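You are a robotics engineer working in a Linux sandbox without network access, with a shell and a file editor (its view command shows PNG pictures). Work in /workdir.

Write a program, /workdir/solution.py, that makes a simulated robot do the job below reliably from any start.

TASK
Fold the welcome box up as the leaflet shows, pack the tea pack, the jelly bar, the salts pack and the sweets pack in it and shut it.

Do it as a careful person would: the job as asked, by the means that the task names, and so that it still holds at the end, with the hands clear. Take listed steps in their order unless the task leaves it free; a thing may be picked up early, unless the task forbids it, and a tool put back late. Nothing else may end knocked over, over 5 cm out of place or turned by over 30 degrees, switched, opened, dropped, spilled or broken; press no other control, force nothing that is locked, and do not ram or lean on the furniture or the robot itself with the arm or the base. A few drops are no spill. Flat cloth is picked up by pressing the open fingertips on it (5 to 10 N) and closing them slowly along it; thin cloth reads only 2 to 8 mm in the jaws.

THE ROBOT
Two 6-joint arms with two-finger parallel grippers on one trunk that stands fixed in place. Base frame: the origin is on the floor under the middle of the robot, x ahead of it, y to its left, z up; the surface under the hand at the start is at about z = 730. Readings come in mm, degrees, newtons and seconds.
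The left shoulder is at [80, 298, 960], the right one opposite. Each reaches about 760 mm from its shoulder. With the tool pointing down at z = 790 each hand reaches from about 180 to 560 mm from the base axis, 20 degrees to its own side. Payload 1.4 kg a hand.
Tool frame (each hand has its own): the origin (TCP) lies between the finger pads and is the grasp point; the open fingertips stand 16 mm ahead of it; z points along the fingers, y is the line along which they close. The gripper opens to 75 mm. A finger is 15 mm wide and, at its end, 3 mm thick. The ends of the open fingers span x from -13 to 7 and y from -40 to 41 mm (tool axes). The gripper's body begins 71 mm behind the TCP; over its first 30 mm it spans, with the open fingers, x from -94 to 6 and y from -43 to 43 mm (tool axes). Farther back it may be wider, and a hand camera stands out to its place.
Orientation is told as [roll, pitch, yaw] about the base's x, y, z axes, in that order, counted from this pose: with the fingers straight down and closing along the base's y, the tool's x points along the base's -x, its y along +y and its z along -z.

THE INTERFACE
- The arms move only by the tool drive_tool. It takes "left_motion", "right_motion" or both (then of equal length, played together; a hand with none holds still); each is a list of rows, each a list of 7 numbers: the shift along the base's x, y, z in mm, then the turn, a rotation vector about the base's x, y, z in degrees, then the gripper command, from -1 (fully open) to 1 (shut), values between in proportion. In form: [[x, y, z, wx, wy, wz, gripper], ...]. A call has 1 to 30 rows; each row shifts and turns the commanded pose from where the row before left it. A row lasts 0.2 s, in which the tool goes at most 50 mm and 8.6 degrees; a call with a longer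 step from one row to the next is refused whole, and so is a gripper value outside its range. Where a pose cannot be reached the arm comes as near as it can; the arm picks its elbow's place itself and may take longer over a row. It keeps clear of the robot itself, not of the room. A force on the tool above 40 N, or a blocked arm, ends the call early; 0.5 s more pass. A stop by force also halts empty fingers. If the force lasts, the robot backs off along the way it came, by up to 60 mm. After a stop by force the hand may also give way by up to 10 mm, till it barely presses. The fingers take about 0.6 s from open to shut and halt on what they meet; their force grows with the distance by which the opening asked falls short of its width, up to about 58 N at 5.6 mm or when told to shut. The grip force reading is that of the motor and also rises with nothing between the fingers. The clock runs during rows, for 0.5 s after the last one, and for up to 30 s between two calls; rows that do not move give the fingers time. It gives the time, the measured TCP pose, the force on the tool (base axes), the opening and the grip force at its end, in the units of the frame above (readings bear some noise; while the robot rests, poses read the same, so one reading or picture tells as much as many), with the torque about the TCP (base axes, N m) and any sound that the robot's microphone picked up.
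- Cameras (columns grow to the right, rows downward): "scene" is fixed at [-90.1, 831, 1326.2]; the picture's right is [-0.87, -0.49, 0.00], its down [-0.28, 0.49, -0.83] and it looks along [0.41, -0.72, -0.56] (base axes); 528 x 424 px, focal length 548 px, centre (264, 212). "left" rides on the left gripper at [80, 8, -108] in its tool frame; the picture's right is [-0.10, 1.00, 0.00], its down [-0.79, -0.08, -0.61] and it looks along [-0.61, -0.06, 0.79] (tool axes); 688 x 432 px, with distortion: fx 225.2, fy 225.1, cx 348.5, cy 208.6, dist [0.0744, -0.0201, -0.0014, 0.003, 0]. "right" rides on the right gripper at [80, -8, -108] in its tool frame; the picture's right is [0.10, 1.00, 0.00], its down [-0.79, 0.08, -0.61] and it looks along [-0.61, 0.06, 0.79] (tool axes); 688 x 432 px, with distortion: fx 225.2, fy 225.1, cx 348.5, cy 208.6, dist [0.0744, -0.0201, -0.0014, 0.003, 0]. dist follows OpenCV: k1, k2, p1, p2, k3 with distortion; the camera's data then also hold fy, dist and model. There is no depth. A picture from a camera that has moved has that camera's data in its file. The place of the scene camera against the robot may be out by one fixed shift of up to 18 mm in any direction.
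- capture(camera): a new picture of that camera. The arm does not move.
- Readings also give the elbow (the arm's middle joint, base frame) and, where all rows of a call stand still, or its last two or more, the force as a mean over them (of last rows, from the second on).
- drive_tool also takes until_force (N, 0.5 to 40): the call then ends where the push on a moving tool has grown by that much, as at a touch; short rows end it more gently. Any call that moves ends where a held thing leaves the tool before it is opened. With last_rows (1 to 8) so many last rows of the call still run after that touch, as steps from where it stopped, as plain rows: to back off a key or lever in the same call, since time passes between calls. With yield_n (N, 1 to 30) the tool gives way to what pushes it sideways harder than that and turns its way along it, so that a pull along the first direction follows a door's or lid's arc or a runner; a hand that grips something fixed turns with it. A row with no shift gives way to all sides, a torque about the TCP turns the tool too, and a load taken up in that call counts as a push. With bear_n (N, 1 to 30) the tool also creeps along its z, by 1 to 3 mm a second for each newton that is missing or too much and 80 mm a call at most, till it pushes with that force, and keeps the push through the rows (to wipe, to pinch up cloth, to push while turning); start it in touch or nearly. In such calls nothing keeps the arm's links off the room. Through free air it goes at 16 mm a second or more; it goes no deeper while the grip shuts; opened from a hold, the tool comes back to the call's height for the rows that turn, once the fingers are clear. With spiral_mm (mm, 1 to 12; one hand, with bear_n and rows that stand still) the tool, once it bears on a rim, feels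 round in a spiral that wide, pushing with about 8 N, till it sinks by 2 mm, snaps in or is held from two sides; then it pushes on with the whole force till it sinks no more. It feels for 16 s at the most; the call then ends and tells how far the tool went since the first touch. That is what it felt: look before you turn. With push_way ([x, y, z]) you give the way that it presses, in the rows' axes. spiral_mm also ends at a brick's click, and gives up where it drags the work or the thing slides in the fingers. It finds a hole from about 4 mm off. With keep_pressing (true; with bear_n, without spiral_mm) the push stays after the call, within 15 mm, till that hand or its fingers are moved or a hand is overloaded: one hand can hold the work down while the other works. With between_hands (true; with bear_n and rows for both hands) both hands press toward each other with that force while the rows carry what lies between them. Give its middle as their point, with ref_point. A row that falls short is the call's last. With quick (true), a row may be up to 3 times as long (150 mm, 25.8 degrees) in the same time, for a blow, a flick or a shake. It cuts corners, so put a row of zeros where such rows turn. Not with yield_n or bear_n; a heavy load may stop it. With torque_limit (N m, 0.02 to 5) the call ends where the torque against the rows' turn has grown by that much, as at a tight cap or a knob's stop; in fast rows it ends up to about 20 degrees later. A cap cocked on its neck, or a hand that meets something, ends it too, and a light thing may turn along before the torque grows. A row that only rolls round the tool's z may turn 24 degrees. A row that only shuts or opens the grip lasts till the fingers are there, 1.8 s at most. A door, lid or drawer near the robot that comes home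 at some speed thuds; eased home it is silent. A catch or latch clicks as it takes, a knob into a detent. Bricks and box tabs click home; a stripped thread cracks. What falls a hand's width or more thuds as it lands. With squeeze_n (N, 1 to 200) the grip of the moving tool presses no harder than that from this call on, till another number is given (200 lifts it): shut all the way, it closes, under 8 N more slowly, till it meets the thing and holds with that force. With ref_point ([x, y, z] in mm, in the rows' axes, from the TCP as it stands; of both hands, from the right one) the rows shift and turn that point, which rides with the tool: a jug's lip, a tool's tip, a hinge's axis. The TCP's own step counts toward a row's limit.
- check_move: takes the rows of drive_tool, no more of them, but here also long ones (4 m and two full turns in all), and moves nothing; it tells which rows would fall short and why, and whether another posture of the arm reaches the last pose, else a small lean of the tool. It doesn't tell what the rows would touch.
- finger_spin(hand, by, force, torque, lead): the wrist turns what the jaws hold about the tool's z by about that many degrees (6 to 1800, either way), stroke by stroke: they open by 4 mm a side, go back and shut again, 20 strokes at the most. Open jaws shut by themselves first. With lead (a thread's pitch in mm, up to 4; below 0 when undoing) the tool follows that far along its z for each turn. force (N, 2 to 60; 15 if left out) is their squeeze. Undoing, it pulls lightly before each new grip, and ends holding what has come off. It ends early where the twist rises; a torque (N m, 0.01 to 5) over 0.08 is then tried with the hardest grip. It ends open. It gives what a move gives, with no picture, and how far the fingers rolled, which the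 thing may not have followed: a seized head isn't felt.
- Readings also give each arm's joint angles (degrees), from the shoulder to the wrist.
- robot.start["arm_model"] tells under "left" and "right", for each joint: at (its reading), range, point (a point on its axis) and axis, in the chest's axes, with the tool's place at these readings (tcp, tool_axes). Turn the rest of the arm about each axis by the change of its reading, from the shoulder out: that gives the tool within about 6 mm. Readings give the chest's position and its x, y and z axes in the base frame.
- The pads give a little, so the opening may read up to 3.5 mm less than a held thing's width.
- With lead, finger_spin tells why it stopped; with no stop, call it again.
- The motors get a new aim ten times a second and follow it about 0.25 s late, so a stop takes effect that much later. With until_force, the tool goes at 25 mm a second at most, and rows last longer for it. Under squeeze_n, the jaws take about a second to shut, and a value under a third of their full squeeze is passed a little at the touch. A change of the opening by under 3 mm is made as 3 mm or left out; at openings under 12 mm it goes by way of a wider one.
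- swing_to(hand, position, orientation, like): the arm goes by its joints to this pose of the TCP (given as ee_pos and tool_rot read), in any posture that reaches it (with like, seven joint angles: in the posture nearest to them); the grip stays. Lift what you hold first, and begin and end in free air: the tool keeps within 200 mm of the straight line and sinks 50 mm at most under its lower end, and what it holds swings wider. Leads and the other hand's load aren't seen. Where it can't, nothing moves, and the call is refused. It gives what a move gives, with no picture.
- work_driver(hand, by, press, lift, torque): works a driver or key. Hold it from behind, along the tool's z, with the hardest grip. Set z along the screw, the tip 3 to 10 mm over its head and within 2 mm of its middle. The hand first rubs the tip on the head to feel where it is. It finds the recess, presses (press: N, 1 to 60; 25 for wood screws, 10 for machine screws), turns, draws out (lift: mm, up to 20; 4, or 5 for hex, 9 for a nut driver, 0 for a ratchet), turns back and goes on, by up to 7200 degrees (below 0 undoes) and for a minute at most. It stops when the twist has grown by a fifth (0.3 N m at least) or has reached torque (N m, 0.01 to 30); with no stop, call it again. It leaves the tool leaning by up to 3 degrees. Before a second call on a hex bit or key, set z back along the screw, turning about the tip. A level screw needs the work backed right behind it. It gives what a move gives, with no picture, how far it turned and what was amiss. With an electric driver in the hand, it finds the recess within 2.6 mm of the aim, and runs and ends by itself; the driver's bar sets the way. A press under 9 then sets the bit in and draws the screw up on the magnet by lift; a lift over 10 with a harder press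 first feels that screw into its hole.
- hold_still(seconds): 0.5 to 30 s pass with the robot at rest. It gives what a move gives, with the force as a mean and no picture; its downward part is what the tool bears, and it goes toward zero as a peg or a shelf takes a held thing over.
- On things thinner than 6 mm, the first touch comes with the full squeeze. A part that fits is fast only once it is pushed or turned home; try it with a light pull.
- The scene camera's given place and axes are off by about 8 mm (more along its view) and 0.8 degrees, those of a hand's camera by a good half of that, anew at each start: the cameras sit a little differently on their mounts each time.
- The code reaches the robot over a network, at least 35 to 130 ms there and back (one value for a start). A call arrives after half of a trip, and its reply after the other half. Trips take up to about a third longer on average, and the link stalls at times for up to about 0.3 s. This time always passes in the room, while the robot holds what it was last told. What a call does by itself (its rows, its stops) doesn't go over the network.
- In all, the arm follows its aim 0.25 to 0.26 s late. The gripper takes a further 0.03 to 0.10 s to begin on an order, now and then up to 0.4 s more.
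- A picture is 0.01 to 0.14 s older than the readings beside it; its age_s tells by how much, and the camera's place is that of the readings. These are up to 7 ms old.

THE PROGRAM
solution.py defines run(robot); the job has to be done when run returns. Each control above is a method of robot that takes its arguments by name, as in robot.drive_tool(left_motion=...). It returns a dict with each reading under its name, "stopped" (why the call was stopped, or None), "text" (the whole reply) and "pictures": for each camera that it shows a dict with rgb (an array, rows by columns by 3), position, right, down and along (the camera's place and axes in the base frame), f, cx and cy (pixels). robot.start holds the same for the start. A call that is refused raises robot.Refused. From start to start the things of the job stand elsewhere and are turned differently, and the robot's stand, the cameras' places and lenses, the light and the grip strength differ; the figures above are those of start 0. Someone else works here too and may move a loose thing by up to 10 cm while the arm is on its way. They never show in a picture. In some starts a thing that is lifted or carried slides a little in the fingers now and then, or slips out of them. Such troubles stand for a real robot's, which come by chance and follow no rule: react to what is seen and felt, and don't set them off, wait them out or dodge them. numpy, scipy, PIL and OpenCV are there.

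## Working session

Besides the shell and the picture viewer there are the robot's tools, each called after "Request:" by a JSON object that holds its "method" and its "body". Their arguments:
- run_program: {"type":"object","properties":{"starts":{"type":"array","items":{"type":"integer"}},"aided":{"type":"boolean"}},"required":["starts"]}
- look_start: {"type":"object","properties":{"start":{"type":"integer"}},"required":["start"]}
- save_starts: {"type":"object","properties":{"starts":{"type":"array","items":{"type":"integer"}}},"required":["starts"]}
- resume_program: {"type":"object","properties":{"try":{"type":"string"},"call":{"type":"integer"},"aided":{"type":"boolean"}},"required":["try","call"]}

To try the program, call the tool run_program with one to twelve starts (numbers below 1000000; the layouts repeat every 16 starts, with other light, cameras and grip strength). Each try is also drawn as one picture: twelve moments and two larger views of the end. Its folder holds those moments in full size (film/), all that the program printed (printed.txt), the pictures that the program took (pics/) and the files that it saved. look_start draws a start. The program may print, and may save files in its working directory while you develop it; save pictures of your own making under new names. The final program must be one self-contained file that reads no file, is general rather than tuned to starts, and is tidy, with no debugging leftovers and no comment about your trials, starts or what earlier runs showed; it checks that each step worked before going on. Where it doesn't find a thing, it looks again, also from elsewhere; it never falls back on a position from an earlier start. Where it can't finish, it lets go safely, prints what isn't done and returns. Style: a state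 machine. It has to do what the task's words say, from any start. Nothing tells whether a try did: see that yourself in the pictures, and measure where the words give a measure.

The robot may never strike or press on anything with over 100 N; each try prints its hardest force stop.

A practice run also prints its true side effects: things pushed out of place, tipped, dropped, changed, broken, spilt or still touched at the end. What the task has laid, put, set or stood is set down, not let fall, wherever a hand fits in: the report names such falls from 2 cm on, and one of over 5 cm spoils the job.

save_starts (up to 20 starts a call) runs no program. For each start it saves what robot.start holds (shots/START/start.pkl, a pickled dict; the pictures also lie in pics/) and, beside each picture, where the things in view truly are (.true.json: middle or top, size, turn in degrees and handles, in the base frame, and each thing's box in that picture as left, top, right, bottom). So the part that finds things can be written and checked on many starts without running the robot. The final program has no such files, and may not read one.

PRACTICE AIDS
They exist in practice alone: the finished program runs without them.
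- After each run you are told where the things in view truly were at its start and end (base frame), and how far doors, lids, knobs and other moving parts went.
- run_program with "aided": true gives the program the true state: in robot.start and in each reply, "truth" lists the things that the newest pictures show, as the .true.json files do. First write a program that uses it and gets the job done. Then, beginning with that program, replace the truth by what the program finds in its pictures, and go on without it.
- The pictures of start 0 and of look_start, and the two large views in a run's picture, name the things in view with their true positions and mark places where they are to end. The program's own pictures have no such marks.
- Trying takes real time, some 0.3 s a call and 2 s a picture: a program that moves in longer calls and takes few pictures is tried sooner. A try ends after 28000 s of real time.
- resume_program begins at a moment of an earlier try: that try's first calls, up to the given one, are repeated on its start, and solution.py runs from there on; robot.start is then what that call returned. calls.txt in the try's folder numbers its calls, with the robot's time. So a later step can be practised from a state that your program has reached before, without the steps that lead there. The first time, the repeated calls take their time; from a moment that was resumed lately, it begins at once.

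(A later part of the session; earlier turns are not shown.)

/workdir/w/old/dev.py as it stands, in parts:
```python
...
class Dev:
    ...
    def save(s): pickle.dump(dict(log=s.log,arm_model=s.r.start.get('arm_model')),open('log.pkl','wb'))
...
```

```bash
cd /workdir && cat src/d_motion.py src/i_packing.py
```

```text
# ----------------------------------------------------------------------------- moving

MIRROR = np.diag([1.0, -1.0, 1.0])
ROW_TIME, CALL_ROWS = 0.2, 30
TOUCH_SPEED = 40
TRUNK_ROOM = 10     # kept spare toward the trunk; it grows whenever a pose proves out of reach


def rounded(rows):
    """Rows as the robot takes them, to 0.1 mm and 0.01 degrees, each making up for the rounding of the one before."""
    rows, grain = np.array(rows, float), np.repeat((0.1, 0.01), 3)
    rows[:, :6] = np.diff(np.round(np.cumsum(rows[:, :6], axis=0) / grain), axis=0, prepend=0) * grain
    return rows.tolist()


class Goal:
    """Where a point of the tool (its anchor) truly is to be, and the force that it is to press with there."""

    def __init__(self, point, frame, width, anchor=TIP, push=(0, 0, 0)):
        self.point, self.frame, self.width = np.array(point, float), frame, width
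        self.anchor, self.push = np.array(anchor, float), np.array(push, float)

    @property
    def tcp(self):
        return self.point - self.frame @ self.anchor

    def shifted(self, by=(0, 0, 0), width=None, push=(0, 0, 0)):
        return Goal(self.point + by, self.frame, self.width if width is None else width, self.anchor, push)


class Hands:
    """Moves the arms to goals and keeps the belief up to date."""

    def __init__(self, robot):
        self.robot = robot
        self.arms = {side: Arm(side, robot.start) for side in SIDES}
        self.belief = Belief(self.arms)
        self.balance, self.clicks, self.room = {}, 0, TRUNK_ROOM
        self.goal = {side: self.here(side) for side in SIDES}

    def here(self, side, anchor=TIP):
        tcp, frame = self.belief.true_pose(side)
        return Goal(tcp + frame @ anchor, frame, self.arms[side].told_width, anchor)

    def at(self, side, point, frame, width, finger=0, push=(0, 0, 0), anchor=TIP):
        """A goal in the carton's frame (z from the table), given for the left hand and mirrored for the right."""
        place, flip = self.belief.place, np.eye(3) if side == LEFT else MIRROR
        axes = turn(place[3] * Z) @ flip
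        return Goal(place[:3] + axes @ point - CARD / 2 * Z, axes @ frame @ flip, width,
                    flip @ (anchor + finger * width / 2 * Y), axes @ push)

    def local(self, side, point):
        """The inverse of at, for a point."""
        place = self.belief.place
        return (point - place[:3] + CARD / 2 * Z) @ turn(place[3] * Z) * vec(1, side, 1)

    def plan(self, side, goals, margin=0):
        """The poses that the arm has to be told for these goals, and the worst miss among them."""
        arm, poses, worst = self.arms[side], [], 0.0
        joints = arm.joints
        for goal in goals:
            true, miss = arm.solve(goal.tcp, goal.frame, joints)
            joints = true - self.belief.joint_error(side, true - self.belief.joint_error(side, true))
            _, _, axes, pivots = arm.chain(true)
            told = joints + np.cross(axes, goal.point - pivots) @ goal.push / STIFFNESS
            worst = max(worst, miss + 3 * np.abs(told - np.clip(told, *(arm.limits + (margin, -margin)).T)).max())
            poses.append((*arm.chain(told)[:2], goal.width))
        return poses, worst

    def reaches(self, side, *goals):
        """Whether the arm can go through these goals with its joints off their stops and clear of the trunk."""
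        poses, miss = self.plan(side, goals, margin=3)
        cameras = [goal.tcp + goal.frame @ CAMERA for goal in goals]
        if miss > 1 or any(x < 200 and z < TABLE + 135 for x, _, z in cameras):
            return False
        rows = np.array([[*(b[0] - a[0]), *turn_vector(b[1] @ a[1].T), -1]
                         for a, b in pairwise([self.arms[side].told] + poses)])
        rows[0, 0] -= self.room
        return "every row is in reach" in self.robot.check_move(**{NAME[side] + "_motion": rows.tolist()})["text"]

    def move(self, paths, speed=180.0, spin=42.0, rest=0, persist=3, **options):
        """Play paths = {side: goal or goals} at one speed, or one for each goal; paths of equal length keep in step."""
        paths = {side: path if isinstance(path, list) else [path] for side, path in paths.items()}
        legs = {}
        for side, path in paths.items():
            poses, arm = self.plan(side, path)[0], self.arms[side]
            legs[side] = [(b[0] - a[0], turn_vector(b[1] @ a[1].T), a[2], b[2])
                          for a, b in zip([(*arm.told, arm.told_width)] + poses, poses)]
        counts = {side: [int(np.ceil(max(np.linalg.norm(leg[0]) / pace, np.linalg.norm(leg[1]) / spin,
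                                         abs(leg[3] - leg[2]) / 125, 0.01) / ROW_TIME))
                         for leg, pace in zip(legs[side], np.broadcast_to(speed, len(legs[side])))] for side in paths}
        if len({len(path) for path in paths.values()}) == 1:
            counts = dict.fromkeys(paths, np.max(list(counts.values()), axis=0))
        rows = {side: [[*(shift / count), *(rotation / count), 1 - 2 * np.clip(width / OPEN, 0, 1)]
                       for (shift, rotation, first, last), count in zip(legs[side], counts[side])
                       for width in np.linspace(first, last, count + 1)[1:]] for side in paths}
        length = max(map(len, rows.values())) + rest
        for side in paths:
            rows[side] += [[0.0] * 6 + rows[side][-1][6:]] * (length - len(rows[side]))
            self.goal[side] = paths[side][-1]
        for first in range(0, length, CALL_ROWS):
            if self.drive({side: rows[side][first:first + CALL_ROWS] for side in paths}, options):
                continue
            if not (self.let_slip and persist):
                raise Interrupted(self.stop or "a pose was out of reach")
            row = first + int(re.search(r"row (\d+)", self.let_slip).group(1))
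            self.press_again([side for side in SIDES if side not in paths])
            left = {side: path[min(np.searchsorted(np.cumsum(counts[side]), row), len(path) - 1):]
                    for side, path in paths.items()}
            return self.move(left, np.min(speed), spin, rest, persist - 1, **options)

    def press_again(self, sides):
        """A stop takes the push off a hand that holds the carton down."""
        for side in sides:
            goal = self.goal[side]
            if np.linalg.norm(goal.push) > 1:
                self.move({side: goal}, speed=100)

    def drive(self, rows, options):
        """One call of drive_tool; False if it was stopped or fell short."""
        rows = {side: rounded(rows[side]) for side in rows}
        motions = {NAME[side] + "_motion": rows[side] for side in rows}
        reply = self.note(self.robot.drive_tool(**motions, **options))
        self.stop = reply["stopped"]
        self.let_slip = reply["stopped"] if "left the tool" in (reply["stopped"] or "") else None
        short = "hand out of reach" in reply["text"]
        for side, arm in self.arms.items():
            for row in rows.get(side, []):
                arm.told = arm.told[0] + row[:3], turn(row[3:6]) @ arm.told[1]
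                arm.told_width = (1 - row[6]) * OPEN / 2
            if self.stop:
                arm.told, arm.told_known = arm.pose, False
        self.room += 8 * short
        if short or self.stop and not self.let_slip:
            for side in rows:
                self.regain(side)
        return not (short or self.stop)

    def note(self, reply):
        for arm in self.arms.values():
            arm.read(reply)
        self.reply = reply
        self.clicks += str(reply.get("heard", "")).count("click")
        return reply

    def wait(self, seconds):
        self.note(self.robot.hold_still(seconds=seconds))

    def regain(self, side):
        """Come free of whatever has stopped the hand."""
        arm = self.arms[side]
        if arm.width > 0.5 and not self.laden(side):
            arm.told_width = min(OPEN, arm.width + 45)
        rows = [[*(-step * arm.pose[1][:, 2]), 0, 0, 0, 1 - 2 * arm.told_width / OPEN] for step in (0, 0, 0, 10, 10)]
        self.note(self.robot.drive_tool(**{arm.name + "_motion": np.array(rows).tolist()}))
        self.renew(side)

    def renew(self, side):
        """After a stop the commanded pose is unknown: in free air, give the arm its pose anew."""
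        arm = self.arms[side]
        arm.told = arm.pose
        try:
            self.note(self.robot.swing_to(hand=arm.name, position=self.reply[arm.name + "_ee_pos"],
                                          orientation=self.reply[arm.name + "_tool_rot"],
                                          like=self.reply[arm.name + "_joint angles"]))
            arm.told_known = True
        except self.robot.Refused:
            pass
        self.goal[side] = self.here(side)

    def laden(self, side):
        """Whether the fingers are shut on something as thick as a pack."""
        return self.arms[side].told_width < 1 and self.arms[side].width > 24

    def miss(self, side):
        """Where the anchor of the latest goal truly is, from that goal."""
        return self.here(side, self.goal[side].anchor).point - self.goal[side].point

    def settle(self, side, tolerance=1.5):
        """Make up for what friction in the joints has left of the way."""
        goal, extra = self.goal[side], np.zeros(3)
        for _ in range(2):
            miss = self.miss(side)
            if np.linalg.norm(miss) < tolerance:
                break
            extra -= miss
            self.move({side: goal.shifted(extra)})
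            self.goal[side] = goal

    def press_on(self, side, direction, tolerance=1.5):
        """Carry on until the anchor has got to its goal along this direction (carton's frame)."""
        goal, way, extra = self.goal[side], self.at(side, Z, TOOL_DOWN, 0, push=direction).push, 0
        for _ in range(2):
            short = -self.miss(side) @ way
            if short < tolerance:
                break
            extra += short
            self.move({side: goal.shifted(extra * way, push=goal.push)}, speed=60)
            self.goal[side] = goal

    def track(self, side, goals, speed=60, limit=20):
        """Go through goals one by one, making up at each for what the one before was missed by."""
        extra = np.zeros(3)
        for goal in goals:
            self.move({side: goal.shifted(extra, push=goal.push)}, speed=speed)
            self.goal[side] = goal
            extra = np.clip(extra - 0.7 * self.miss(side), -limit, limit)

    def point(self, side):
        """Where the anchor of the latest goal is in the carton's frame."""
        return self.local(side, self.here(side, self.goal[side].anchor).point)

    def picture(self, side):
        data = self.robot.capture(camera=NAME[side])["pictures"][NAME[side]]
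        picture = Picture(data, side, self.balance.get(side))
        self.belief.aim(picture)
        return picture

    def look(self, side):
        """Take a picture and learn from it where the hand and the carton are; Interrupted if it isn't there."""
        picture, belief = self.picture(side), self.belief
        belief.loosen(1, 0.4)
        before = belief.state.copy(), belief.cov.copy()
        agree, total = belief.fit(picture)
        if total > 60 and agree < 0.25 * total and belief.outline_match(picture) < 0.5:
            belief.state, belief.cov = before
            if not belief.review([picture]):
                raise Interrupted("the carton isn't where it was")
        self.learn(picture)
        return picture

    def review(self, pictures, creases=(), places=None, needed=0.3):
        if not self.belief.review(pictures, creases, places, needed):
            return False
        for picture in pictures:
            self.learn(picture)
        return True

    def learn(self, picture):
        """The fingertips tell how the camera sits on the hand; the carton's base and the table tell its colour cast."""
        side, belief = picture.side, self.belief
        if self.arms[side].width > 40:
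            belief.fit_fingertips(picture)
            belief.aim(picture)
        floor = np.array(list(product(range(-45, 46, 10), range(-75, 76, 10), [0])))
        floor = floor @ turn(belief.place[3] * Z).T + belief.place[:3]
        pixels = picture.project(floor[picture.shows(floor) & ~belief.behind_hands(picture, floor)])
        if side not in self.balance and len(pixels) > 30:
            gains = BROWN / np.median([sample(picture.raw[..., k], pixels) for k in range(3)], axis=1)
            self.balance[side] = (gains / gains[1]) ** 0.4 * first_balance(picture.raw) ** 0.6


# ----------------------------------------------------------------------------- packing

CARRY_HEIGHT, RIM_HEIGHT = 24, 77
STOW_PITCH = 33     # with less, the hand's body meets the lid


class Grip:
    """How the jaws sit on a pack: along its length or across it, turned by twist against it."""

    def __init__(self, pack, lengthwise, twist, pitch):
        self.side, self.lengthwise, self.twist, self.pitch = pack.side, lengthwise, twist, pitch
        self.span = pack.size[0 if lengthwise else 1]
        self.opening = min(OPEN, self.span + 24)

    def pose(self, place, lift, width=0):
        point = vec(*place[:2], TABLE + PACK_HEIGHT / 2 + lift)
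        return Goal(point, attitude(place[2] + self.twist, self.pitch), width, PAD)

    def fingertips(self, place):
        goal = self.pose(place, 0)
        return [goal.tcp + goal.frame @ vec(x, side * (self.opening / 2 + 4), 14) for x in (-14, 7) for side in SIDES]

    def check(self, hands):
        if not -7 < hands.arms[self.side].width - self.span < 4:
            raise Interrupted("the pack isn't in the fingers")


def choose_grip(hands, pack, others, pitches):
    """A grip with one of these pitches that the arm can take where the pack lies."""
    outward = np.degrees(np.arctan2(pack.place[1] - pack.side * 298, pack.place[0] - 80))
    for lengthwise, pitch in product((False, True) if pack.size[0] < OPEN - 12 else (False,), pitches):
        first = wrap(pack.place[2] + 90 * lengthwise - outward, 180) + outward
        for yaw in (first, first - 180 * np.sign(first - outward)):
            grip = Grip(pack, lengthwise, yaw - pack.place[2], pitch)
            room = all(other.distance(grip.fingertips(pack.place)) > 7 for other in others)
            down = [grip.pose(pack.place, z) for z in (70, 47, 24, 0)]
            if room and abs(yaw) < 125 and hands.reaches(pack.side, *down):
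                return grip
    return None


def hover(hands, pack, goal):
    """Go above a pack and look at it; True if it lies where it was thought to."""
    side, thought = pack.side, pack.place.copy()
    hands.move({side: goal})
    if not pack.spot([hands.look(side)]):
        pack.place = None
        raise Interrupted("a pack isn't where it was")
    return np.linalg.norm(pack.place[:2] - thought[:2]) < 22 and abs(pack.place[2] - thought[2]) < 12


def pick(hands, pack, others, pitches):
    """Take a pack; returns the grip, or None if there is none to be had."""
    side = pack.side
    for _ in range(4):
        grip = choose_grip(hands, pack, others, pitches)
        if grip is None:
            return None
        if hover(hands, pack, grip.pose(pack.place, 70, grip.opening)):
            break
    hands.move({side: grip.pose(pack.place, 24, grip.opening)}, speed=120)
    hands.settle(side, (grip.opening - grip.span) / 3)
    hands.move({side: grip.pose(pack.place, 0, grip.opening)}, speed=TOUCH_SPEED)
    if hands.miss(side)[2] > 8:
        raise Interrupted("a finger has come down on a pack")
    hands.move({side: grip.pose(pack.place, 0)}, rest=3, squeeze_n=14)
    grip.check(hands)
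    hands.move({side: grip.pose(pack.place, CARRY_HEIGHT)}, speed=100)
    grip.check(hands)
    return grip


def draw_nearer(hands, pack):
    """Press on a pack that can't be gripped where it lies, and slide it toward the middle of the hand's reach."""
    side = pack.side
    way = vec(400, side * 340, 0) - vec(*pack.place[:2], 0)
    way *= min(1, 100 / np.linalg.norm(way))
    outward = np.degrees(np.arctan2(pack.place[1] - side * 298, pack.place[0] - 80))

    def pose(lift, share=0, push=(0, 0, 0)):
        point = vec(*pack.place[:2], TABLE + PACK_HEIGHT + lift) + share * way
        return Goal(point, attitude(yaw, pitch), 16, TIP if pitch >= 0 else HEEL, push)

    def stroke():
        return [pose(0, 0, -3 * Z), pose(0, 1, 1.2 * way / np.linalg.norm(way) - 3 * Z)]

    attitudes = [(outward, np.interp(pack.place[0], (280, 560), (0, 45)))]
    if pack.place[0] < 450:
        attitudes = [(-85 * side, 30), *attitudes, (outward, -22)]
    for yaw, pitch in attitudes:
        if hands.reaches(side, pose(60, 0.15), *stroke(), pose(70, 1)):
            break
    hover(hands, pack, pose(60, 0.15))
    hands.move({side: [pose(20), pose(0), *stroke()]}, speed=(80, TOUCH_SPEED, 80, 70), rest=1)
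    hands.move({side: [pose(0, 1), pose(70, 1)]}, speed=120)
    pack.place[:2] += way[:2]
    pack.spot([hands.look(side)])


def set_aside(hands, pack, others, blocked):
    """Put a pack on a free spot at its side of the carton, turned to suit the grip for stowing it."""
    side, grip = pack.side, pick(hands, pack, others, (25, 12, 36, 0, 45))
    if grip is None:
        return draw_nearer(hands, pack)
    spots = sorted(product(range(360, 481, 20), side * np.arange(330, 491, 20)),
                   key=lambda spot: np.linalg.norm(spot - pack.place[:2]) + abs(spot[1]))
    spots = [spot for spot in spots
             if cdist([spot], blocked).min() > 70 and all(other.distance([spot]) > 62 for other in others)]
    place = vec(*spots[0], -grip.twist) if spots else pack.place
    hands.move({side: [grip.pose((pack.place + place) / 2, CARRY_HEIGHT), grip.pose(place, CARRY_HEIGHT)]})
    grip.check(hands)
    hands.move({side: grip.pose(place, -1)}, speed=TOUCH_SPEED, rest=1)
    hands.move({side: grip.pose(place, 0, grip.opening)}, rest=1, squeeze_n=200)
    hands.move({side: grip.pose(place, 75, grip.opening)}, speed=140)
    pack.place = place


def over_berth(hands, pack, lift, width=0, x=2, y=38):
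    return hands.at(pack.side, (x, y, CARD + PACK_HEIGHT / 2 + lift), attitude(0, STOW_PITCH), width, anchor=PAD)


def stow(hands, pack, grip):
    """Carry a pack into the carton and set it down."""
    side, floor, y = pack.side, pack.layer * PACK_HEIGHT, min(38, 63 - grip.span / 2)
    pack.place = None
    hands.move({side: over_berth(hands, pack, CARRY_HEIGHT, x=-10, y=200)})
    hands.look(side)
    grip.check(hands)
    hands.move({side: [over_berth(hands, pack, RIM_HEIGHT, x=-10, y=170),
                       over_berth(hands, pack, RIM_HEIGHT, x=-4, y=y)]})
    hands.move({side: [over_berth(hands, pack, lift, y=y) for lift in (50, floor + 12)]}, speed=100)
    hands.move({side: over_berth(hands, pack, floor - 1, y=y)}, speed=TOUCH_SPEED, rest=1)
    width = hands.arms[side].width + 8
    hands.move({side: hands.here(side, PAD).shifted(width=width)}, rest=2, squeeze_n=200)
    hands.move({side: [hands.goal[side].shifted(lift * Z) for lift in (30, 100 - floor)]}, speed=100)


def lies_inside(hands, pack):
    """Look down into the carton for the pack's colour."""
    hands.move({pack.side: over_berth(hands, pack, 125, 60, x=0)})
    picture = hands.look(pack.side)
    pixels = np.vstack([np.argwhere(ndimage.binary_opening(pack.mask(picture, pale=True)))[:, ::-1], (0, 0)])
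    spots = hands.local(LEFT, picture.on_level(pixels, TABLE + PACK_HEIGHT * (pack.layer + 1)))
    return np.sum(np.all(np.abs(spots[:, :2]) < (BASE_X, BASE_Y - 5), axis=1)) > 1000
```

```bash
cd /workdir && python3 - <<'E'
from PIL import Image, ImageDraw
import glob,os
fs=[f for f in sorted(glob.glob('runs/109_start144/pics/*.png')) if 455<=int(os.path.basename(f)[:3])<=530]
print([os.path.basename(f) for f in fs])
W,H=458,288
cols=4
rows=(len(fs)+cols-1)//cols
M=Image.new('RGB',(W*cols,H*rows))
for i,f in enumerate(fs):
    im=Image.open(f).convert('RGB').resize((W,H))
    ImageDraw.Draw(im).text((4,4),os.path.basename(f),fill=(255,0,0))
    M.paste(im,((i%cols)*W,(i//cols)*H))
M.save('w/m144.png')
E
```

```text
['455_left.png', '456_right.png', '460_left.png', '466_left.png', '473_left.png', '477_left.png', '484_left.png', '491_left.png', '495_right.png', '501_right.png', '509_right.png', '513_right.png', '519_right.png', '526_right.png', '529_left.png', '530_right.png']
```

View /workdir/w/m144.png

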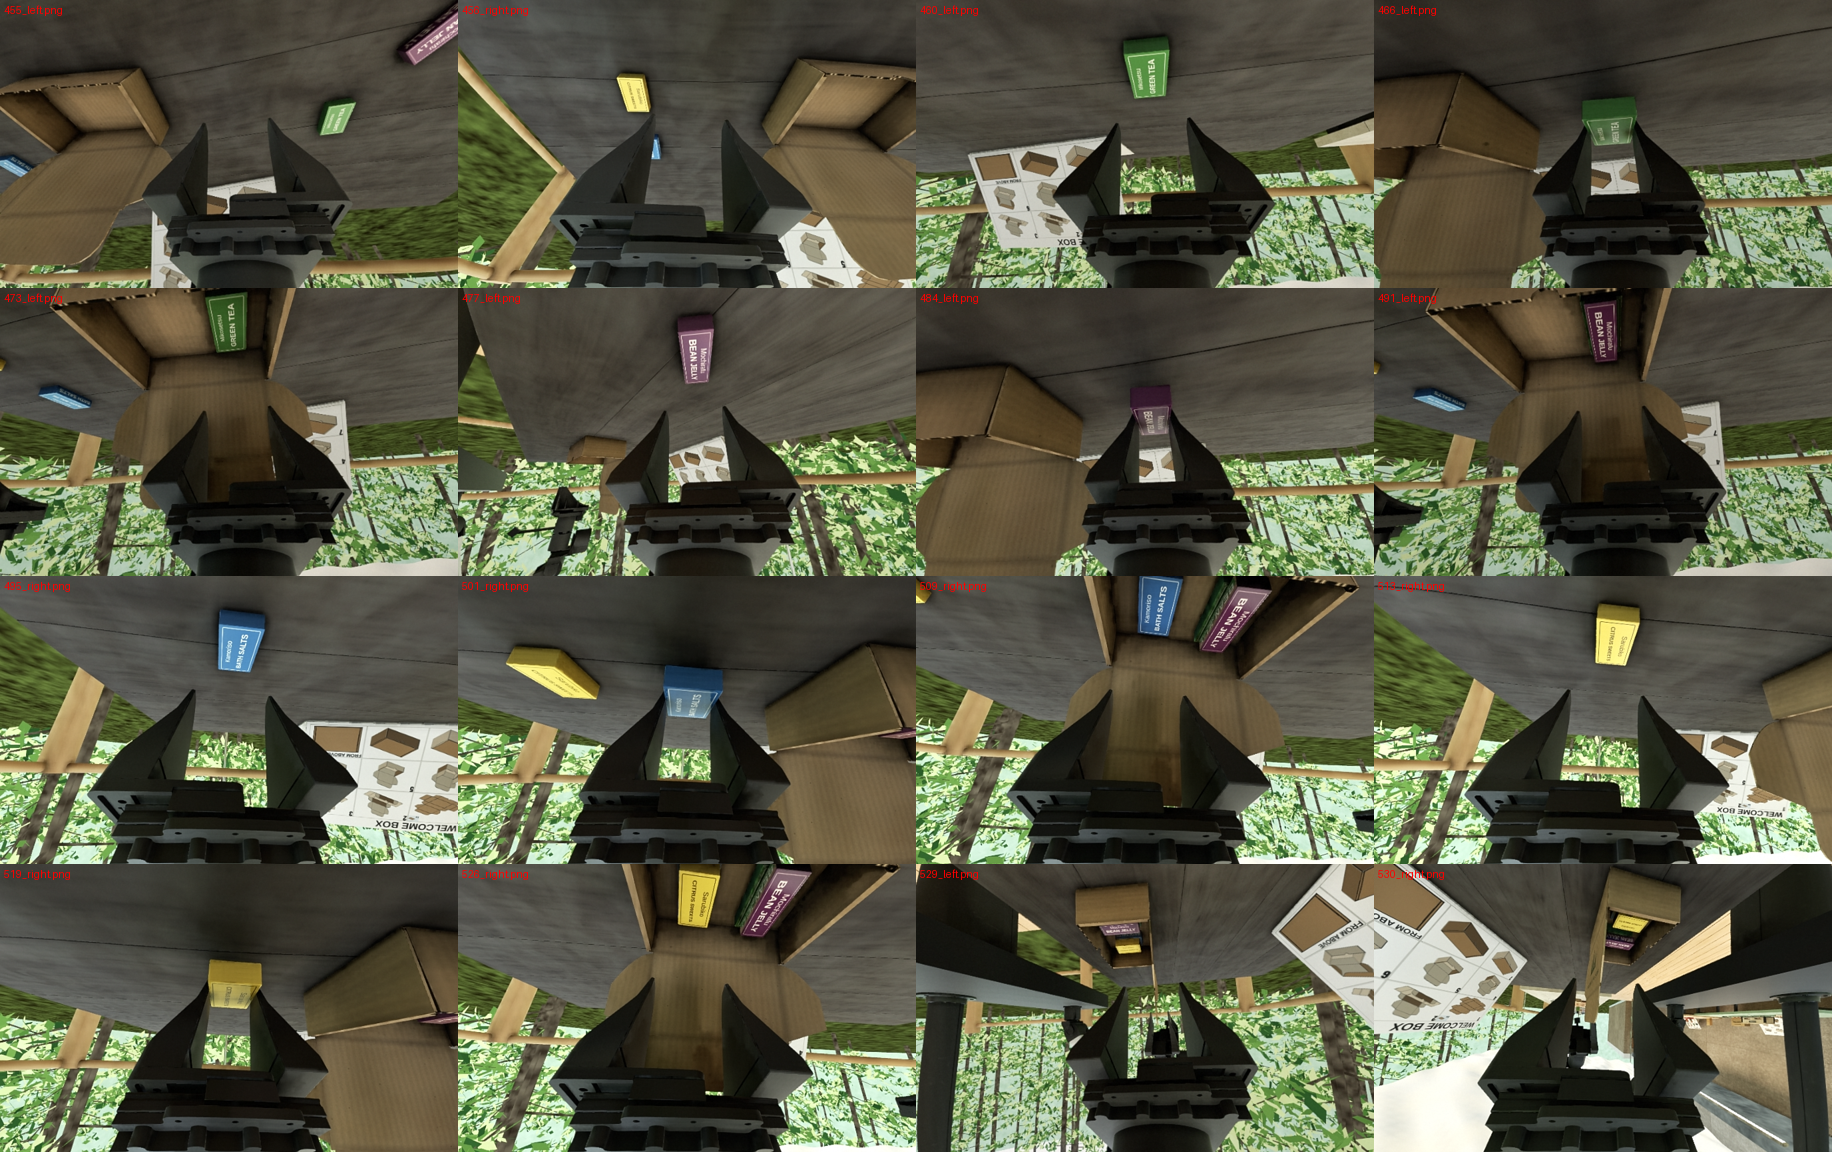

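```bash
cd /workdir && sed -n 1,110p runs/109_start155/calls.txt | tr '\n' ';'; echo; ls runs/109_start155/pics | head -70 | grep png | tr '\n' ' '; ls runs/109_start155/film; cat w/go.sh; cat w/build.sh; ls w | tr '\n' ' ' | head -c 3000
```

```text
1 1.4 s drive_tool;2 1.4 s capture;3 1.6 s capture;4 7.0 s drive_tool;5 7.0 s capture;6 7.1 s capture;7 9.0 s check_move;8 9.1 s check_move;9 9.2 s check_move;10 9.3 s check_move;11 9.3 s check_move;12 9.5 s check_move;13 9.5 s check_move;14 9.7 s check_move;15 9.8 s check_move;16 11.3 s drive_tool;17 11.4 s capture;18 15.5 s drive_tool;19 16.8 s drive_tool;20 16.9 s capture;21 17.4 s check_move;22 20.0 s drive_tool;23 21.6 s drive_tool;24 22.4 s swing_to;25 24.4 s drive_tool;26 25.8 s drive_tool;27 26.7 s drive_tool;28 28.1 s drive_tool;29 30.5 s drive_tool;30 30.6 s capture;31 30.7 s capture;32 35.3 s drive_tool;33 35.4 s capture;34 35.5 s capture;35 37.2 s check_move;36 39.9 s drive_tool;37 41.5 s drive_tool;38 42.3 s swing_to;39 43.3 s drive_tool;40 44.6 s drive_tool;41 45.6 s drive_tool;42 47.0 s drive_tool;43 49.4 s drive_tool;44 49.5 s capture;45 49.6 s capture;46 54.3 s drive_tool;47 54.4 s capture;48 54.4 s capture;49 56.1 s check_move;50 58.7 s drive_tool;51 58.8 s capture;52 59.7 s drive_tool;53 61.3 s drive_tool;54 62.1 s swing_to;55 63.1 s drive_tool;56 64.5 s drive_tool;57 65.5 s drive_tool;58 66.8 s drive_tool;59 69.5 s drive_tool;60 69.5 s capture;61 69.6 s capture;62 74.3 s drive_tool;63 74.4 s capture;64 74.5 s capture;65 76.4 s check_move;66 76.5 s check_move;67 76.6 s check_move;68 76.7 s check_move;69 78.2 s drive_tool;70 78.3 s capture;71 82.2 s drive_tool;72 83.6 s drive_tool;73 83.7 s capture;74 83.9 s check_move;75 85.5 s drive_tool;76 85.6 s capture;77 86.8 s drive_tool;78 88.1 s drive_tool;79 91.5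 s drive_tool;80 92.5 s drive_tool;81 93.5 s drive_tool;82 95.1 s drive_tool;83 96.9 s drive_tool;84 98.0 s drive_tool;85 98.8 s drive_tool;86 99.0 s check_move;87 99.1 s check_move;88 101.1 s drive_tool;89 101.2 s capture;90 101.4 s capture;91 102.7 s drive_tool;92 104.6 s drive_tool;93 107.6 s drive_tool;94 107.7 s check_move;95 107.8 s check_move;96 109.0 s drive_tool;97 111.0 s drive_tool;98 112.3 s drive_tool;99 112.4 s capture;100 112.5 s capture;101 114.8 s drive_tool;102 114.8 s capture;103 115.0 s capture;104 117.9 s drive_tool;105 118.0 s capture;106 118.2 s capture;107 121.3 s drive_tool;108 121.4 s capture;109 121.6 s capture;110 123.3 s drive_tool;
000_left.png 000_right.png 000_scene.png 002_left.png 003_right.png 006_left.png 007_right.png 018_left.png 022_left.png 034_left.png 035_right.png 038_left.png 039_right.png 051_left.png 052_right.png 055_left.png 056_right.png 059_right.png 070_left.png 071_right.png 074_left.png 075_right.png 081_right.png 085_right.png 088_right.png 104_left.png 105_right.png 116_left.png 117_right.png 119_left.png 120_right.png 123_left.png 124_right.png 126_left.png 127_right.png 00_0s.png
01_41s.png
02_82s.png
03_105s.png
04_150s.png
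05_215s.png
06_319s.png
07_444s.png
08_608s.png
09_712s.png
10_837s.png
11_940s.png
#!/bin/bash
# go.sh UNTIL [strict] [runs-glob] [extra]
cat > /workdir/solution.py <<EOT
import sys; sys.path.insert(0,'/workdir/w')
from aid import *
@main
def run(robot):
    CFG.update(until='$1',strict=${2:-0})
    job=auto(robot,'${3:-}')
    job.attempts['recovery']=0
    $4
    job.run()
EOT
#!/bin/bash
cat /workdir/src/[a-k]_*.py > ${1:-/workdir/solution.py}
__pycache__ aid.py build.sh cal.pkl col.py col2.py dr.py dry.py dry_src.py e1.py e2.py ed.py exp_pry.py ez.py f.sh film.py fit3.pkl g.sh go.sh gx.sh inside.py leaf.png li.py lib.py lk.sh m144.png matplotlib_free.py mg.py mont.py o.sh old ov.py pk.py pnp.py rl.py rp.py rr.py s.sh scenes0.png scenes1.png sh.py sheet.py show.sh sl.py sol_103.py sol_109.py sol_109_ok.py summ.py t.png t1.py t2.png tp.py ur.py v1.py v2.py v3.py v4.py v5.py x1.py x2.py z.sh 
```

```bash
cd /workdir && cat src/a_geometry.py src/e_things.py; grep -rl "near the robot's body" runs/*/printed.txt | tr '\n' ' '
```

```text
import re
from collections import Counter
from enum import Enum
from itertools import pairwise, product

import cv2
import numpy as np
from scipy import ndimage
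from scipy.optimize import least_squares
from scipy.spatial.distance import cdist
from scipy.spatial.transform import Rotation

LEFT, RIGHT = 1, -1
SIDES = (LEFT, RIGHT)
FRONT, BACK = -1, 1
NAME = {LEFT: "left", RIGHT: "right"}
X, Y, Z = np.eye(3)
TABLE = 730.0
TOOL_DOWN = np.diag([-1.0, 1.0, -1.0])


class Trouble(Exception):
    """The job can't be finished."""


class Interrupted(Exception):
    """A step went wrong and has to be begun anew."""


# ----------------------------------------------------------------------------- geometry

def vec(*values):
    return np.array(values, float)


def sind(angle):
    return np.sin(np.radians(angle))


def cosd(angle):
    return np.cos(np.radians(angle))


def wrap(angle, period=360.0):
    return (angle + period / 2) % period - period / 2


def turn(vector):
    """Rotation matrix of a rotation vector in degrees."""
    return cv2.Rodrigues(np.radians(np.asarray(vector, float)))[0]


def turn_vector(matrix):
    return Rotation.from_matrix(matrix).as_rotvec(degrees=True)


def attitude(yaw=0.0, pitch=0.0, ahead=0.0, out=0.0):
    """Axes of the left tool: pitched toward its camera, turned by yaw, then leaning to +x and +y."""
    return turn((-out, ahead, 0)) @ turn(yaw * Z) @ turn(-pitch * Y) @ TOOL_DOWN


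# ----------------------------------------------------------------------------- arm

JOINTS = [0, 1, 3, 4, 5, 6]
STRAIGHTEST = 36    # with the elbow straighter than this, its reading can't be trusted
OPEN = 75.0
TIP, MID, HEEL = vec(6.5, 0, 14.5), vec(-1, 0, 14.5), vec(-8.5, 0, 14.5)    # across the end of a finger
PAD, SEEN_TIP, CAMERA = vec(-1, 0, 11), vec(7, 0, 12.5), vec(80, 0, -108)
STIFFNESS = np.radians(vec(80, 80, 80, 10, 10, 10)) * 1000


class Arm:
    """Kinematics of one arm, its latest readings and what it was last told."""

    def __init__(self, side, start):
        self.side, self.name = side, NAME[side]
        model, chest = start["arm_model"][self.name], np.array(start["chest position"])
        self.zero = np.array(model["at"])[JOINTS]
        self.limits = np.array(model["range"], float)[JOINTS]
        self.limits[2, 0] = STRAIGHTEST
        self.points = np.array(model["point"])[JOINTS] + chest
        axes = np.array(model["axis"])[JOINTS]
        self.axes = axes / np.linalg.norm(axes, axis=1)[:, None]
        self.home = np.array(model["tcp"]) + chest
        self.home_axes = Rotation.from_matrix(np.array(model["tool_axes"]).T).as_matrix()
        self.read(start)
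        self.told, self.told_width, self.told_known = self.pose, self.width, True

    def read(self, reply):
        self.joints = np.array(reply[self.name + "_joint angles"])[JOINTS]
        angles = Rotation.from_euler("xyz", reply[self.name + "_tool_rot"], degrees=True)
        self.pose = np.array(reply[self.name + "_ee_pos"]), angles.as_matrix() @ TOOL_DOWN
        self.force = np.array(reply[self.name + "_contact_force"])
        self.width = reply[self.name + "_gripper_width"]

    def chain(self, joints):
        """TCP, tool axes, and the axis and a point of each joint."""
        frame, shift, axes, points = np.eye(3), np.zeros(3), [], []
        for axis, point, angle in zip(self.axes, self.points, joints - self.zero):
            axes.append(frame @ axis)
            points.append(frame @ point + shift)
            frame = frame @ turn(axis * angle)
            shift = points[-1] - frame @ point
        return frame @ self.home + shift, frame @ self.home_axes, np.array(axes), np.array(points)

    def solve(self, tcp, frame, joints):
        """Joint angles for a pose, from a nearby guess, and how far they miss it."""
        weight = vec(1, 1, 1, 3, 3, 3)
        for _ in range(40):
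            at, at_frame, axes, points = self.chain(joints)
            miss = np.r_[tcp - at, turn_vector(frame @ at_frame.T)] * weight
            if np.abs(miss).max() < 0.1:
                break
            jac = np.vstack([np.radians(np.cross(axes, at - points)).T, axes.T]) * weight[:, None]
            step = np.linalg.solve(jac.T @ jac + 0.05 * np.eye(6), jac.T @ miss)
            joints = np.clip(joints + step * min(1, 20 / np.abs(step).max()), *self.limits.T)
        return joints, np.linalg.norm(miss)

    def sag_levers(self, joints):
        """Level distance (in units of 100 mm) of the hand's weight from each joint's axis."""
        tcp, frame, axes, points = self.chain(joints)
        return np.sum(np.cross(tcp + frame @ vec(-35, 0, -110) - points, -Z) * axes, axis=1) / 100


# ----------------------------------------------------------------------------- the packs and the leaflet

PACK_HEIGHT = 17.0
COMPASS = np.array([(cosd(angle), sind(angle)) for angle in range(0, 360, 15)])


def patches(mask):
    solid = ndimage.binary_closing(ndimage.binary_opening(mask, np.ones((2, 2))), np.ones((5, 5)))
    labels, count = ndimage.label(solid)
    areas = np.bincount(labels.ravel())
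    return [labels == label for label in range(1, count + 1) if 70 < areas[label] < 30000]


class Pack:
    """A pack: its look, its side and layer in the carton, and where it was last seen (x, y, yaw)."""

    def __init__(self, name, size, hues, saturation, side, layer):
        self.name, self.size, self.hues, self.saturation = name, vec(*size), hues, saturation
        self.side, self.layer = side, layer
        self.place, self.doubt = None, np.inf

    def corners(self, place, heights=(0,)):
        return np.array([turn(place[2] * Z) @ vec(*(self.size / 2 * signs), TABLE + z) + vec(*place[:2], 0)
                         for z in heights for signs in product(SIDES, SIDES)])

    def distance(self, points):
        """Level distance of the nearest of these points from the pack."""
        local = (np.array(points)[:, :2] - self.place[:2]) @ turn(self.place[2] * Z)[:2, :2]
        return np.linalg.norm(np.maximum(np.abs(local) - self.size / 2, 0), axis=1).min()

    def mask(self, picture, pale=False):
        """The pixels of the pack's colour; pale takes in those next to them that glare has washed out."""
        hue, saturation, value = np.moveaxis(cv2.cvtColor(picture.rgb / 255, cv2.COLOR_RGB2HSV), -1, 0)
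        tinted = (hue > self.hues[0]) & (hue < self.hues[1])
        strong = tinted & (saturation > self.saturation) & (saturation * value > 0.06)
        if not pale:
            return strong
        weak = tinted & (saturation > self.saturation / 2) & (saturation * value > 0.045)
        return ndimage.binary_propagation(strong, mask=weak)

    def blobs(self, picture, pale):
        """The patches of the pack's colour, whole and their bright tops, each with the heights of its corners."""
        mask, value = self.mask(picture, pale), picture.rgb.max(axis=-1)
        for whole in patches(mask):
            top = whole & mask & (value > 0.72 * np.percentile(value[whole], 60))
            for patch, heights in [(whole, (0, PACK_HEIGHT))] + [(patch, (PACK_HEIGHT,)) for patch in patches(top)]:
                yield np.argwhere(patch)[:, ::-1], heights

    def find(self, picture, pale=False):
        """Fit the pack's shape to the patches of its colour; returns its place and the doubt about it in mm."""
        best = None, np.inf
        for pixels, heights in self.blobs(picture, pale):
            middle = picture.on_level(pixels.mean(axis=0), TABLE + PACK_HEIGHT)[0]
            if not (130 < middle[0] < 760 and abs(middle[1]) < 660):
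                continue
            extent, scale = (pixels @ COMPASS.T).max(axis=0) + 0.5, np.linalg.norm(picture.slopes(middle)[:, :2], -2)

            def misfit(place):
                return (picture.project(self.corners(place, heights)) @ COMPASS.T).max(axis=0) - extent

            for yaw in (0, 60, 120):
                fit = least_squares(misfit, vec(*middle[:2], yaw), diff_step=1e-4, max_nfev=12)
                doubt = (np.sqrt(np.mean(fit.fun ** 2)) + 0.5) / scale
                if doubt < min(best[1], 9):
                    best = fit.x, doubt
        if best[1] > 3 and not pale:
            return min(best, self.find(picture, pale=True), key=lambda found: found[1])
        return best

    def spot(self, pictures, doubt_limit=np.inf):
        """Look for the pack anew in these pictures; False if none shows it well enough."""
        place, doubt = min((self.find(picture) for picture in pictures), key=lambda found: found[1])
        if doubt < doubt_limit:
            before = 0 if self.place is None else self.place[2]
            self.place, self.doubt = vec(*place[:2], before + wrap(place[2] - before, 180)), doubt
        return doubt < doubt_limit


def all_packs():
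    """In the order of packing."""
    return [Pack("tea pack", (68, 42), (80, 135), 0.2, LEFT, 0),
            Pack("jelly bar", (72, 30), (295, 352), 0.2, LEFT, 1),
            Pack("salts pack", (62, 40), (188, 225), 0.22, RIGHT, 0),
            Pack("sweets pack", (56, 36), (45, 66), 0.3, RIGHT, 1)]


def leaflet_points(picture):
    """Points of the table that the white leaflet stands on or hides."""
    top, bottom = picture.rgb.max(axis=-1), picture.rgb.min(axis=-1)
    white = cv2.morphologyEx(((bottom > 115) & (bottom > 0.83 * top)).astype(np.uint8), cv2.MORPH_OPEN, np.ones((3, 3)))
    labels = ndimage.label(white)[0]
    large = white * (np.bincount(labels.ravel())[labels] > 250)
    pixels = np.argwhere(large[::2, ::2])[:, ::-1] * 2
    points = picture.on_level(np.vstack([pixels, (0, 0)]), TABLE)[:-1, :2]
    points = points[(points[:, 0] > 450) & (points[:, 0] < 850) & (np.abs(points[:, 1]) < 520)]
    return np.unique(np.round(points / 8) * 8, axis=0)
runs/109_start155/printed.txt 
```

```bash
cd /workdir && cat w/aid.py; cat w/show.sh w/summ.py | head -80
```

```text
"""dev wrapper: logging, truth, checkpoints"""
import sys; sys.path.insert(0,'/workdir/w')
from lib import *
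import builtins,re,traceback
def short(n):
    w=n.replace('welcome box ','').split(); return ''.join(x[0] for x in w).upper() if len(w)>1 or w[0]!='lid' else 'LID'
def fm(v): return '('+' '.join(f'{round(x)}' for x in v)+')'
def cname(n):
    return {'front':'FW','back':'BW','lid':'LID','tuck':'TF'}[n] if isinstance(n,str) else 'LR'[n[1]<0]+{'front ear':'FE','back ear':'BE','wing':'LW','outer':'OW','top':'WT','inner':'IW'}[n[0]]
class Spy:
    def __init__(s,robot):
        s.r=robot; s.start=robot.start; s.Refused=robot.Refused; s.n=0; s.T={}; s.now=[]; s.t=0; s.note(robot.start)
    def note(s,r):
        s.t=r.get('time_s',s.t)
        if r.get('truth'):
            s.now=r['truth']
            for t in r['truth']: s.T[t['name']]=t
    def __getattr__(s,k):
        f=getattr(s.r,k)
        def g(**kw):
            try: r=f(**kw)
            finally: s.n+=1
            s.note(r); s.last=r; return r
        return g
    def A(s,T=None): return {short(t['name']):t['now'] for t in (s.now if T is None else T) if 'now' in t}
    def ang(s):
        b=s.T.get('welcome box')
        if not b: return ''
        return f"B{fm(np.array(b['centre'])-(0,0,731))}{wrap(b['yaw']+90):.0f}"+(f"/{b['tilt']}" if b['tilt'] else '')+' '+' '.join(f"{k}={v:.0f}" for k,v in sorted(s.A().items()) if abs(v)>2.5)
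def where():
    f=sys._getframe(2)
    while f.f_code.co_filename.endswith(('d_motion.py','aid.py')) or f.f_code.co_name[0]=='<': f=f.f_back
    return f'{f.f_code.co_name}:{f.f_lineno}'
_drive,_look,_picture,_review,_step,_spot,_inspect=Hands.drive,Hands.look,Hands.picture,Hands.review,Job.step,Pack.spot,Job.inspect
CFG=dict(until=None,job=None,strict=0)
def drive(s,rows,opt):
    goals=dict(s.goal); c=s.clicks
    nt=s.note; first=[]
    def note(r):
        nt(r)
        if not first:
            first.append(r); first.append(' | '.join(f"{NAME[h][0]}{fm(s.point(h))} e{fm(s.miss(h))} F{fm(s.arms[h].force)}"+(f" w{s.arms[h].width:.1f}" if 0.5<s.arms[h].width<74 else '') for h in rows)+' '+s.robot.ang())
        return r
    s.note=note
    try: ok=_drive(s,rows,opt)
    finally: del s.note
    r=first[0]
    print(' ',s.robot.n,where(),first[1],r.get('heard',''))
    if not ok: print('!!',s.robot.n,where(),(r['stopped'] or '')[:70],*(fm(r[NAME[h]+'_contact_force']) for h in SIDES),' '.join(l[l.find('row'):][:130] for l in r['text'].split('\n') if 'out of reach' in l))
    return ok
def picture(s,side):
    p=_picture(s,side); n=p.n=s.robot.n; p.truth=s.robot.now
    pickle.dump(dict(side=side,state=dump(s),truth=s.robot.now,where=where(),data={k:v for k,v in s.robot.last['pictures'][NAME[side]].items()}),open(f'p{n:03d}.pkl','wb'))
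    return p
def perr(s):
    t=s.robot.T.get('welcome box'); b=s.belief
    return fm(np.r_[b.place[:2]-t['centre'][:2],wrap(b.place[3]-t['yaw']-90)]) if t else ''
def look(s,side):
    p0=s.here(side).point; p=_look(s,side); b=s.belief
    cv2.imwrite(f'o{p.n:03d}.jpg',overlay(b,p,f'{p.n} {NAME[side]}')[...,::-1]); A=s.robot.A()
    print(' ',p.n,where(),'look',NAME[side][0],'d',fm(s.here(side).point-p0),'err',perr(s),' '.join(f'{cname(n)}~{b.angle(n):.0f}/{A[cname(n)]:.0f}' for n in CREASES if cname(n) in A and abs(b.angle(n)-A[cname(n)])>4))
    return p
def review(s,pictures,creases=(),places=None,needed=.3):
    pickle.dump(dict(state=dump(s),pics=[p.n for p in pictures],creases=creases,places=places,needed=needed),open(f'r{pictures[0].n:03d}.pkl','wb'))
    ok=_review(s,pictures,creases,places,needed); b=s.belief; A={}
    for p in pictures: cv2.imwrite(f'o{p.n:03d}.jpg',overlay(b,p,f'{p.n} {NAME[p.side]}')[...,::-1]); A.update(s.robot.A(p.truth))
    print('=',pictures[0].n,'review',f'{b.agreement:.2f}','' if ok else 'LOST','err',perr(s),' '.join(f"{cname(n)}~{b.angle(n):.0f}/{A.get(cname(n),np.nan):.0f}" for n in CREASES if n in creases and max(abs(b.angle(n)),abs(A.get(cname(n),0)))>3 or abs(b.angle(n)-A.get(cname(n),b.angle(n)))>6))
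    return ok
def spot(s,pictures,*a):
    ok=_spot(s,pictures,*a); t=CFG['job'].hands.robot.T.get(s.name)
    if ok or not a: print('  spot',s.name[:3],*((fm(s.place),f'{s.doubt:.1f}','err',fm(np.r_[s.place[:2]-t['centre'][:2],wrap(s.place[2]-t['yaw'],180)]) if t else '') if ok else ['none']))
    return ok
def step(s):
    r=s.hands.robot; CFG['job']=s
    pickle.dump(dict(job=dumpjob(s),n=r.n,t=r.t,T=r.T),open(f'mark_{r.n}.pkl','wb')); n=r.n; st=s.state
    if CFG['until'] and s.state.name==CFG['until']: s.state=State.DONE; return
    if CFG['strict'] and s.attempts['recovery']>=CFG['strict']: s.state=State.DONE; return
    _step(s)
    if r.n>n: print('#',st.name,f'{n}-{r.n} t={r.t:.0f}',r.ang())
Hands.drive,Hands.look,Hands.picture,Hands.review,Job.step,Pack.spot=drive,look,picture,review,step,spot
def dump(s): return pickle.dumps({k:v for k,v in s.__dict__.items() if k not in('robot','reply','note')})
def undump(robot,blob):
    s=Hands.__new__(Hands); s.__dict__.update(pickle.loads(blob)); s.robot=robot; return s
def dumpjob(j): return dump(j.hands),pickle.dumps({k:v for k,v in j.__dict__.items() if k not in('hands','belief')})
def resume(robot,run,n):
    m=pickle.load(open(glob.glob(f'/workdir/runs/{run}*/mark_{n}.pkl')[0],'rb')); robot.n=m['n']; robot.T={**m['T'],**robot.T}
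    j=Job(robot); j.hands=undump(robot,m['job'][0]); j.belief=j.hands.belief; j.__dict__.update(pickle.loads(m['job'][1])); fresh(j); CFG['job']=j; return j
def main(f):
    def run(robot):
        o=open('out.txt','w',buffering=1); p=builtins.print
        builtins.print=lambda *a,**k: p(*a,**{**k,'file':o})
        try: f(Spy(robot))
        except Exception: print('EXC',traceback.format_exc())
        builtins.print=p
    return run
def auto(robot,runs='*'):
    """fresh job, or the checkpoint whose time matches the resumed moment"""
    t=robot.start['time_s']
    if t<1: return Job(robot)
    best=None
    for f in glob.glob(f'/workdir/runs/{runs}*/mark_*.pkl'):
        m=pickle.load(open(f,'rb'))
        d=abs(m['t']-t)
        if d<40:
            a=pickle.loads(m['job'][0])['arms']; d=d*.2+sum(np.abs(a[s].joints-np.array(robot.start[NAME[s]+'_joint angles'])[JOINTS]).sum() for s in SIDES)
            if best is None or d<best[0]: best=(d,f,m)
    print('resume',best[:2]); m=best[2]; robot.n=m['n']; robot.T={**m['T'],**robot.T}
    j=Job(robot); j.hands=undump(robot,m['job'][0]); j.belief=j.hands.belief; j.__dict__.update(pickle.loads(m['job'][1])); fresh(j); CFG['job']=j; return j

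def fresh(j):
    old={p.name:p for p in j.packs}; j.packs=all_packs()
    for p in j.packs: p.place,p.doubt=old[p.name].place,old[p.name].doubt
    j.packed=[p for p in j.packs if p.name in [q.name for q in j.packed]]
    h=Hands(j.hands.robot)
    for k,v in h.__dict__.items(): j.hands.__dict__.setdefault(k,v)
    for k,v in Job(j.hands.robot).__dict__.items(): j.__dict__.setdefault(k,v)

def inject(job):
    """dev only: interrupt the first lock of each side, to exercise the retry"""
    import lib
    done=set(); sd=lib.stroke_down; mv=Hands.move; kind=int(abs(job.hands.robot.start['left_contact_force'][0])*10+abs(job.hands.robot.start['right_contact_force'][1])*10)%2
    def stroke(hands,side,*a):
        if side==RIGHT and 'A' not in done:
            done.add('A'); raise Interrupted('INJECT A')
        return sd(hands,side,*a)
    lib.stroke_down=stroke
    def move(s,paths,*a,**k):
        f=sys._getframe(1)
        if f.f_code.co_name=='roll_side' and LEFT in paths and 'B' not in done and 'step' in f.f_locals and f.f_locals['step'][:2]==((78,78),(90,70))[kind]:
            done.add('B'); raise Interrupted(f'INJECT B{kind}')
        return mv(s,paths,*a,**k)
    Hands.move=move
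#!/bin/bash
# show.sh [tail lines] [cols] [scale] [range] 
cd /workdir; date; r=$(ls -d runs/* | tail -1); tail -n ${1:-60} $r/out.txt | sed 's/  */ /g; s/\[ /[/g; s/ \]/]/g' | cut -c1-260; shift; [ -n "$1" ] && python3 w/sheet.py $(basename $r) "$@"
import json,pickle,glob
for s in range(16):
    T={}
    for c in ['scene','left','right']:
        for t in json.load(open(f'shots/{s}/pics/000_{c}.true.json'))['things']: T[t['name']]=t
    d=pickle.load(open(f'shots/{s}/start.pkl','rb'))
    print('==',s, d['left_ee_pos'],d['right_ee_pos'],d['chest position'],d['pictures']['scene']['position'],d['pictures']['scene']['rgb'].shape,d['pictures']['left']['rgb'].shape)
    for n,t in T.items():
        if 'size' in t: print('  ',n,t.get('centre',t.get('top')),t['size'],t['yaw'])
    print('   ',[n.replace('welcome box ','') for n in T if 'size' not in T[n]])
```

```bash
cd /workdir && python3 - <<'E'
from PIL import Image, ImageDraw
import glob,os
fs=['runs/109_start155/pics/'+n+'.png' for n in ['000_scene','006_left','007_right','018_left','022_left','059_right','081_right','085_right','088_right']]+['runs/109_start155/film/01_41s.png','runs/109_start155/film/02_82s.png','runs/109_start155/film/03_105s.png']
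W,H=458,330
cols=4
rows=(len(fs)+cols-1)//cols
M=Image.new('RGB',(W*cols,H*rows))
for i,f in enumerate(fs):
    im=Image.open(f).convert('RGB'); im.thumbnail((W,H))
    ImageDraw.Draw(im).text((4,4),os.path.basename(f),fill=(255,0,0))
    M.paste(im,((i%cols)*W,(i//cols)*H))
M.save('w/m155.png')
E
```

```text
(no output)
```

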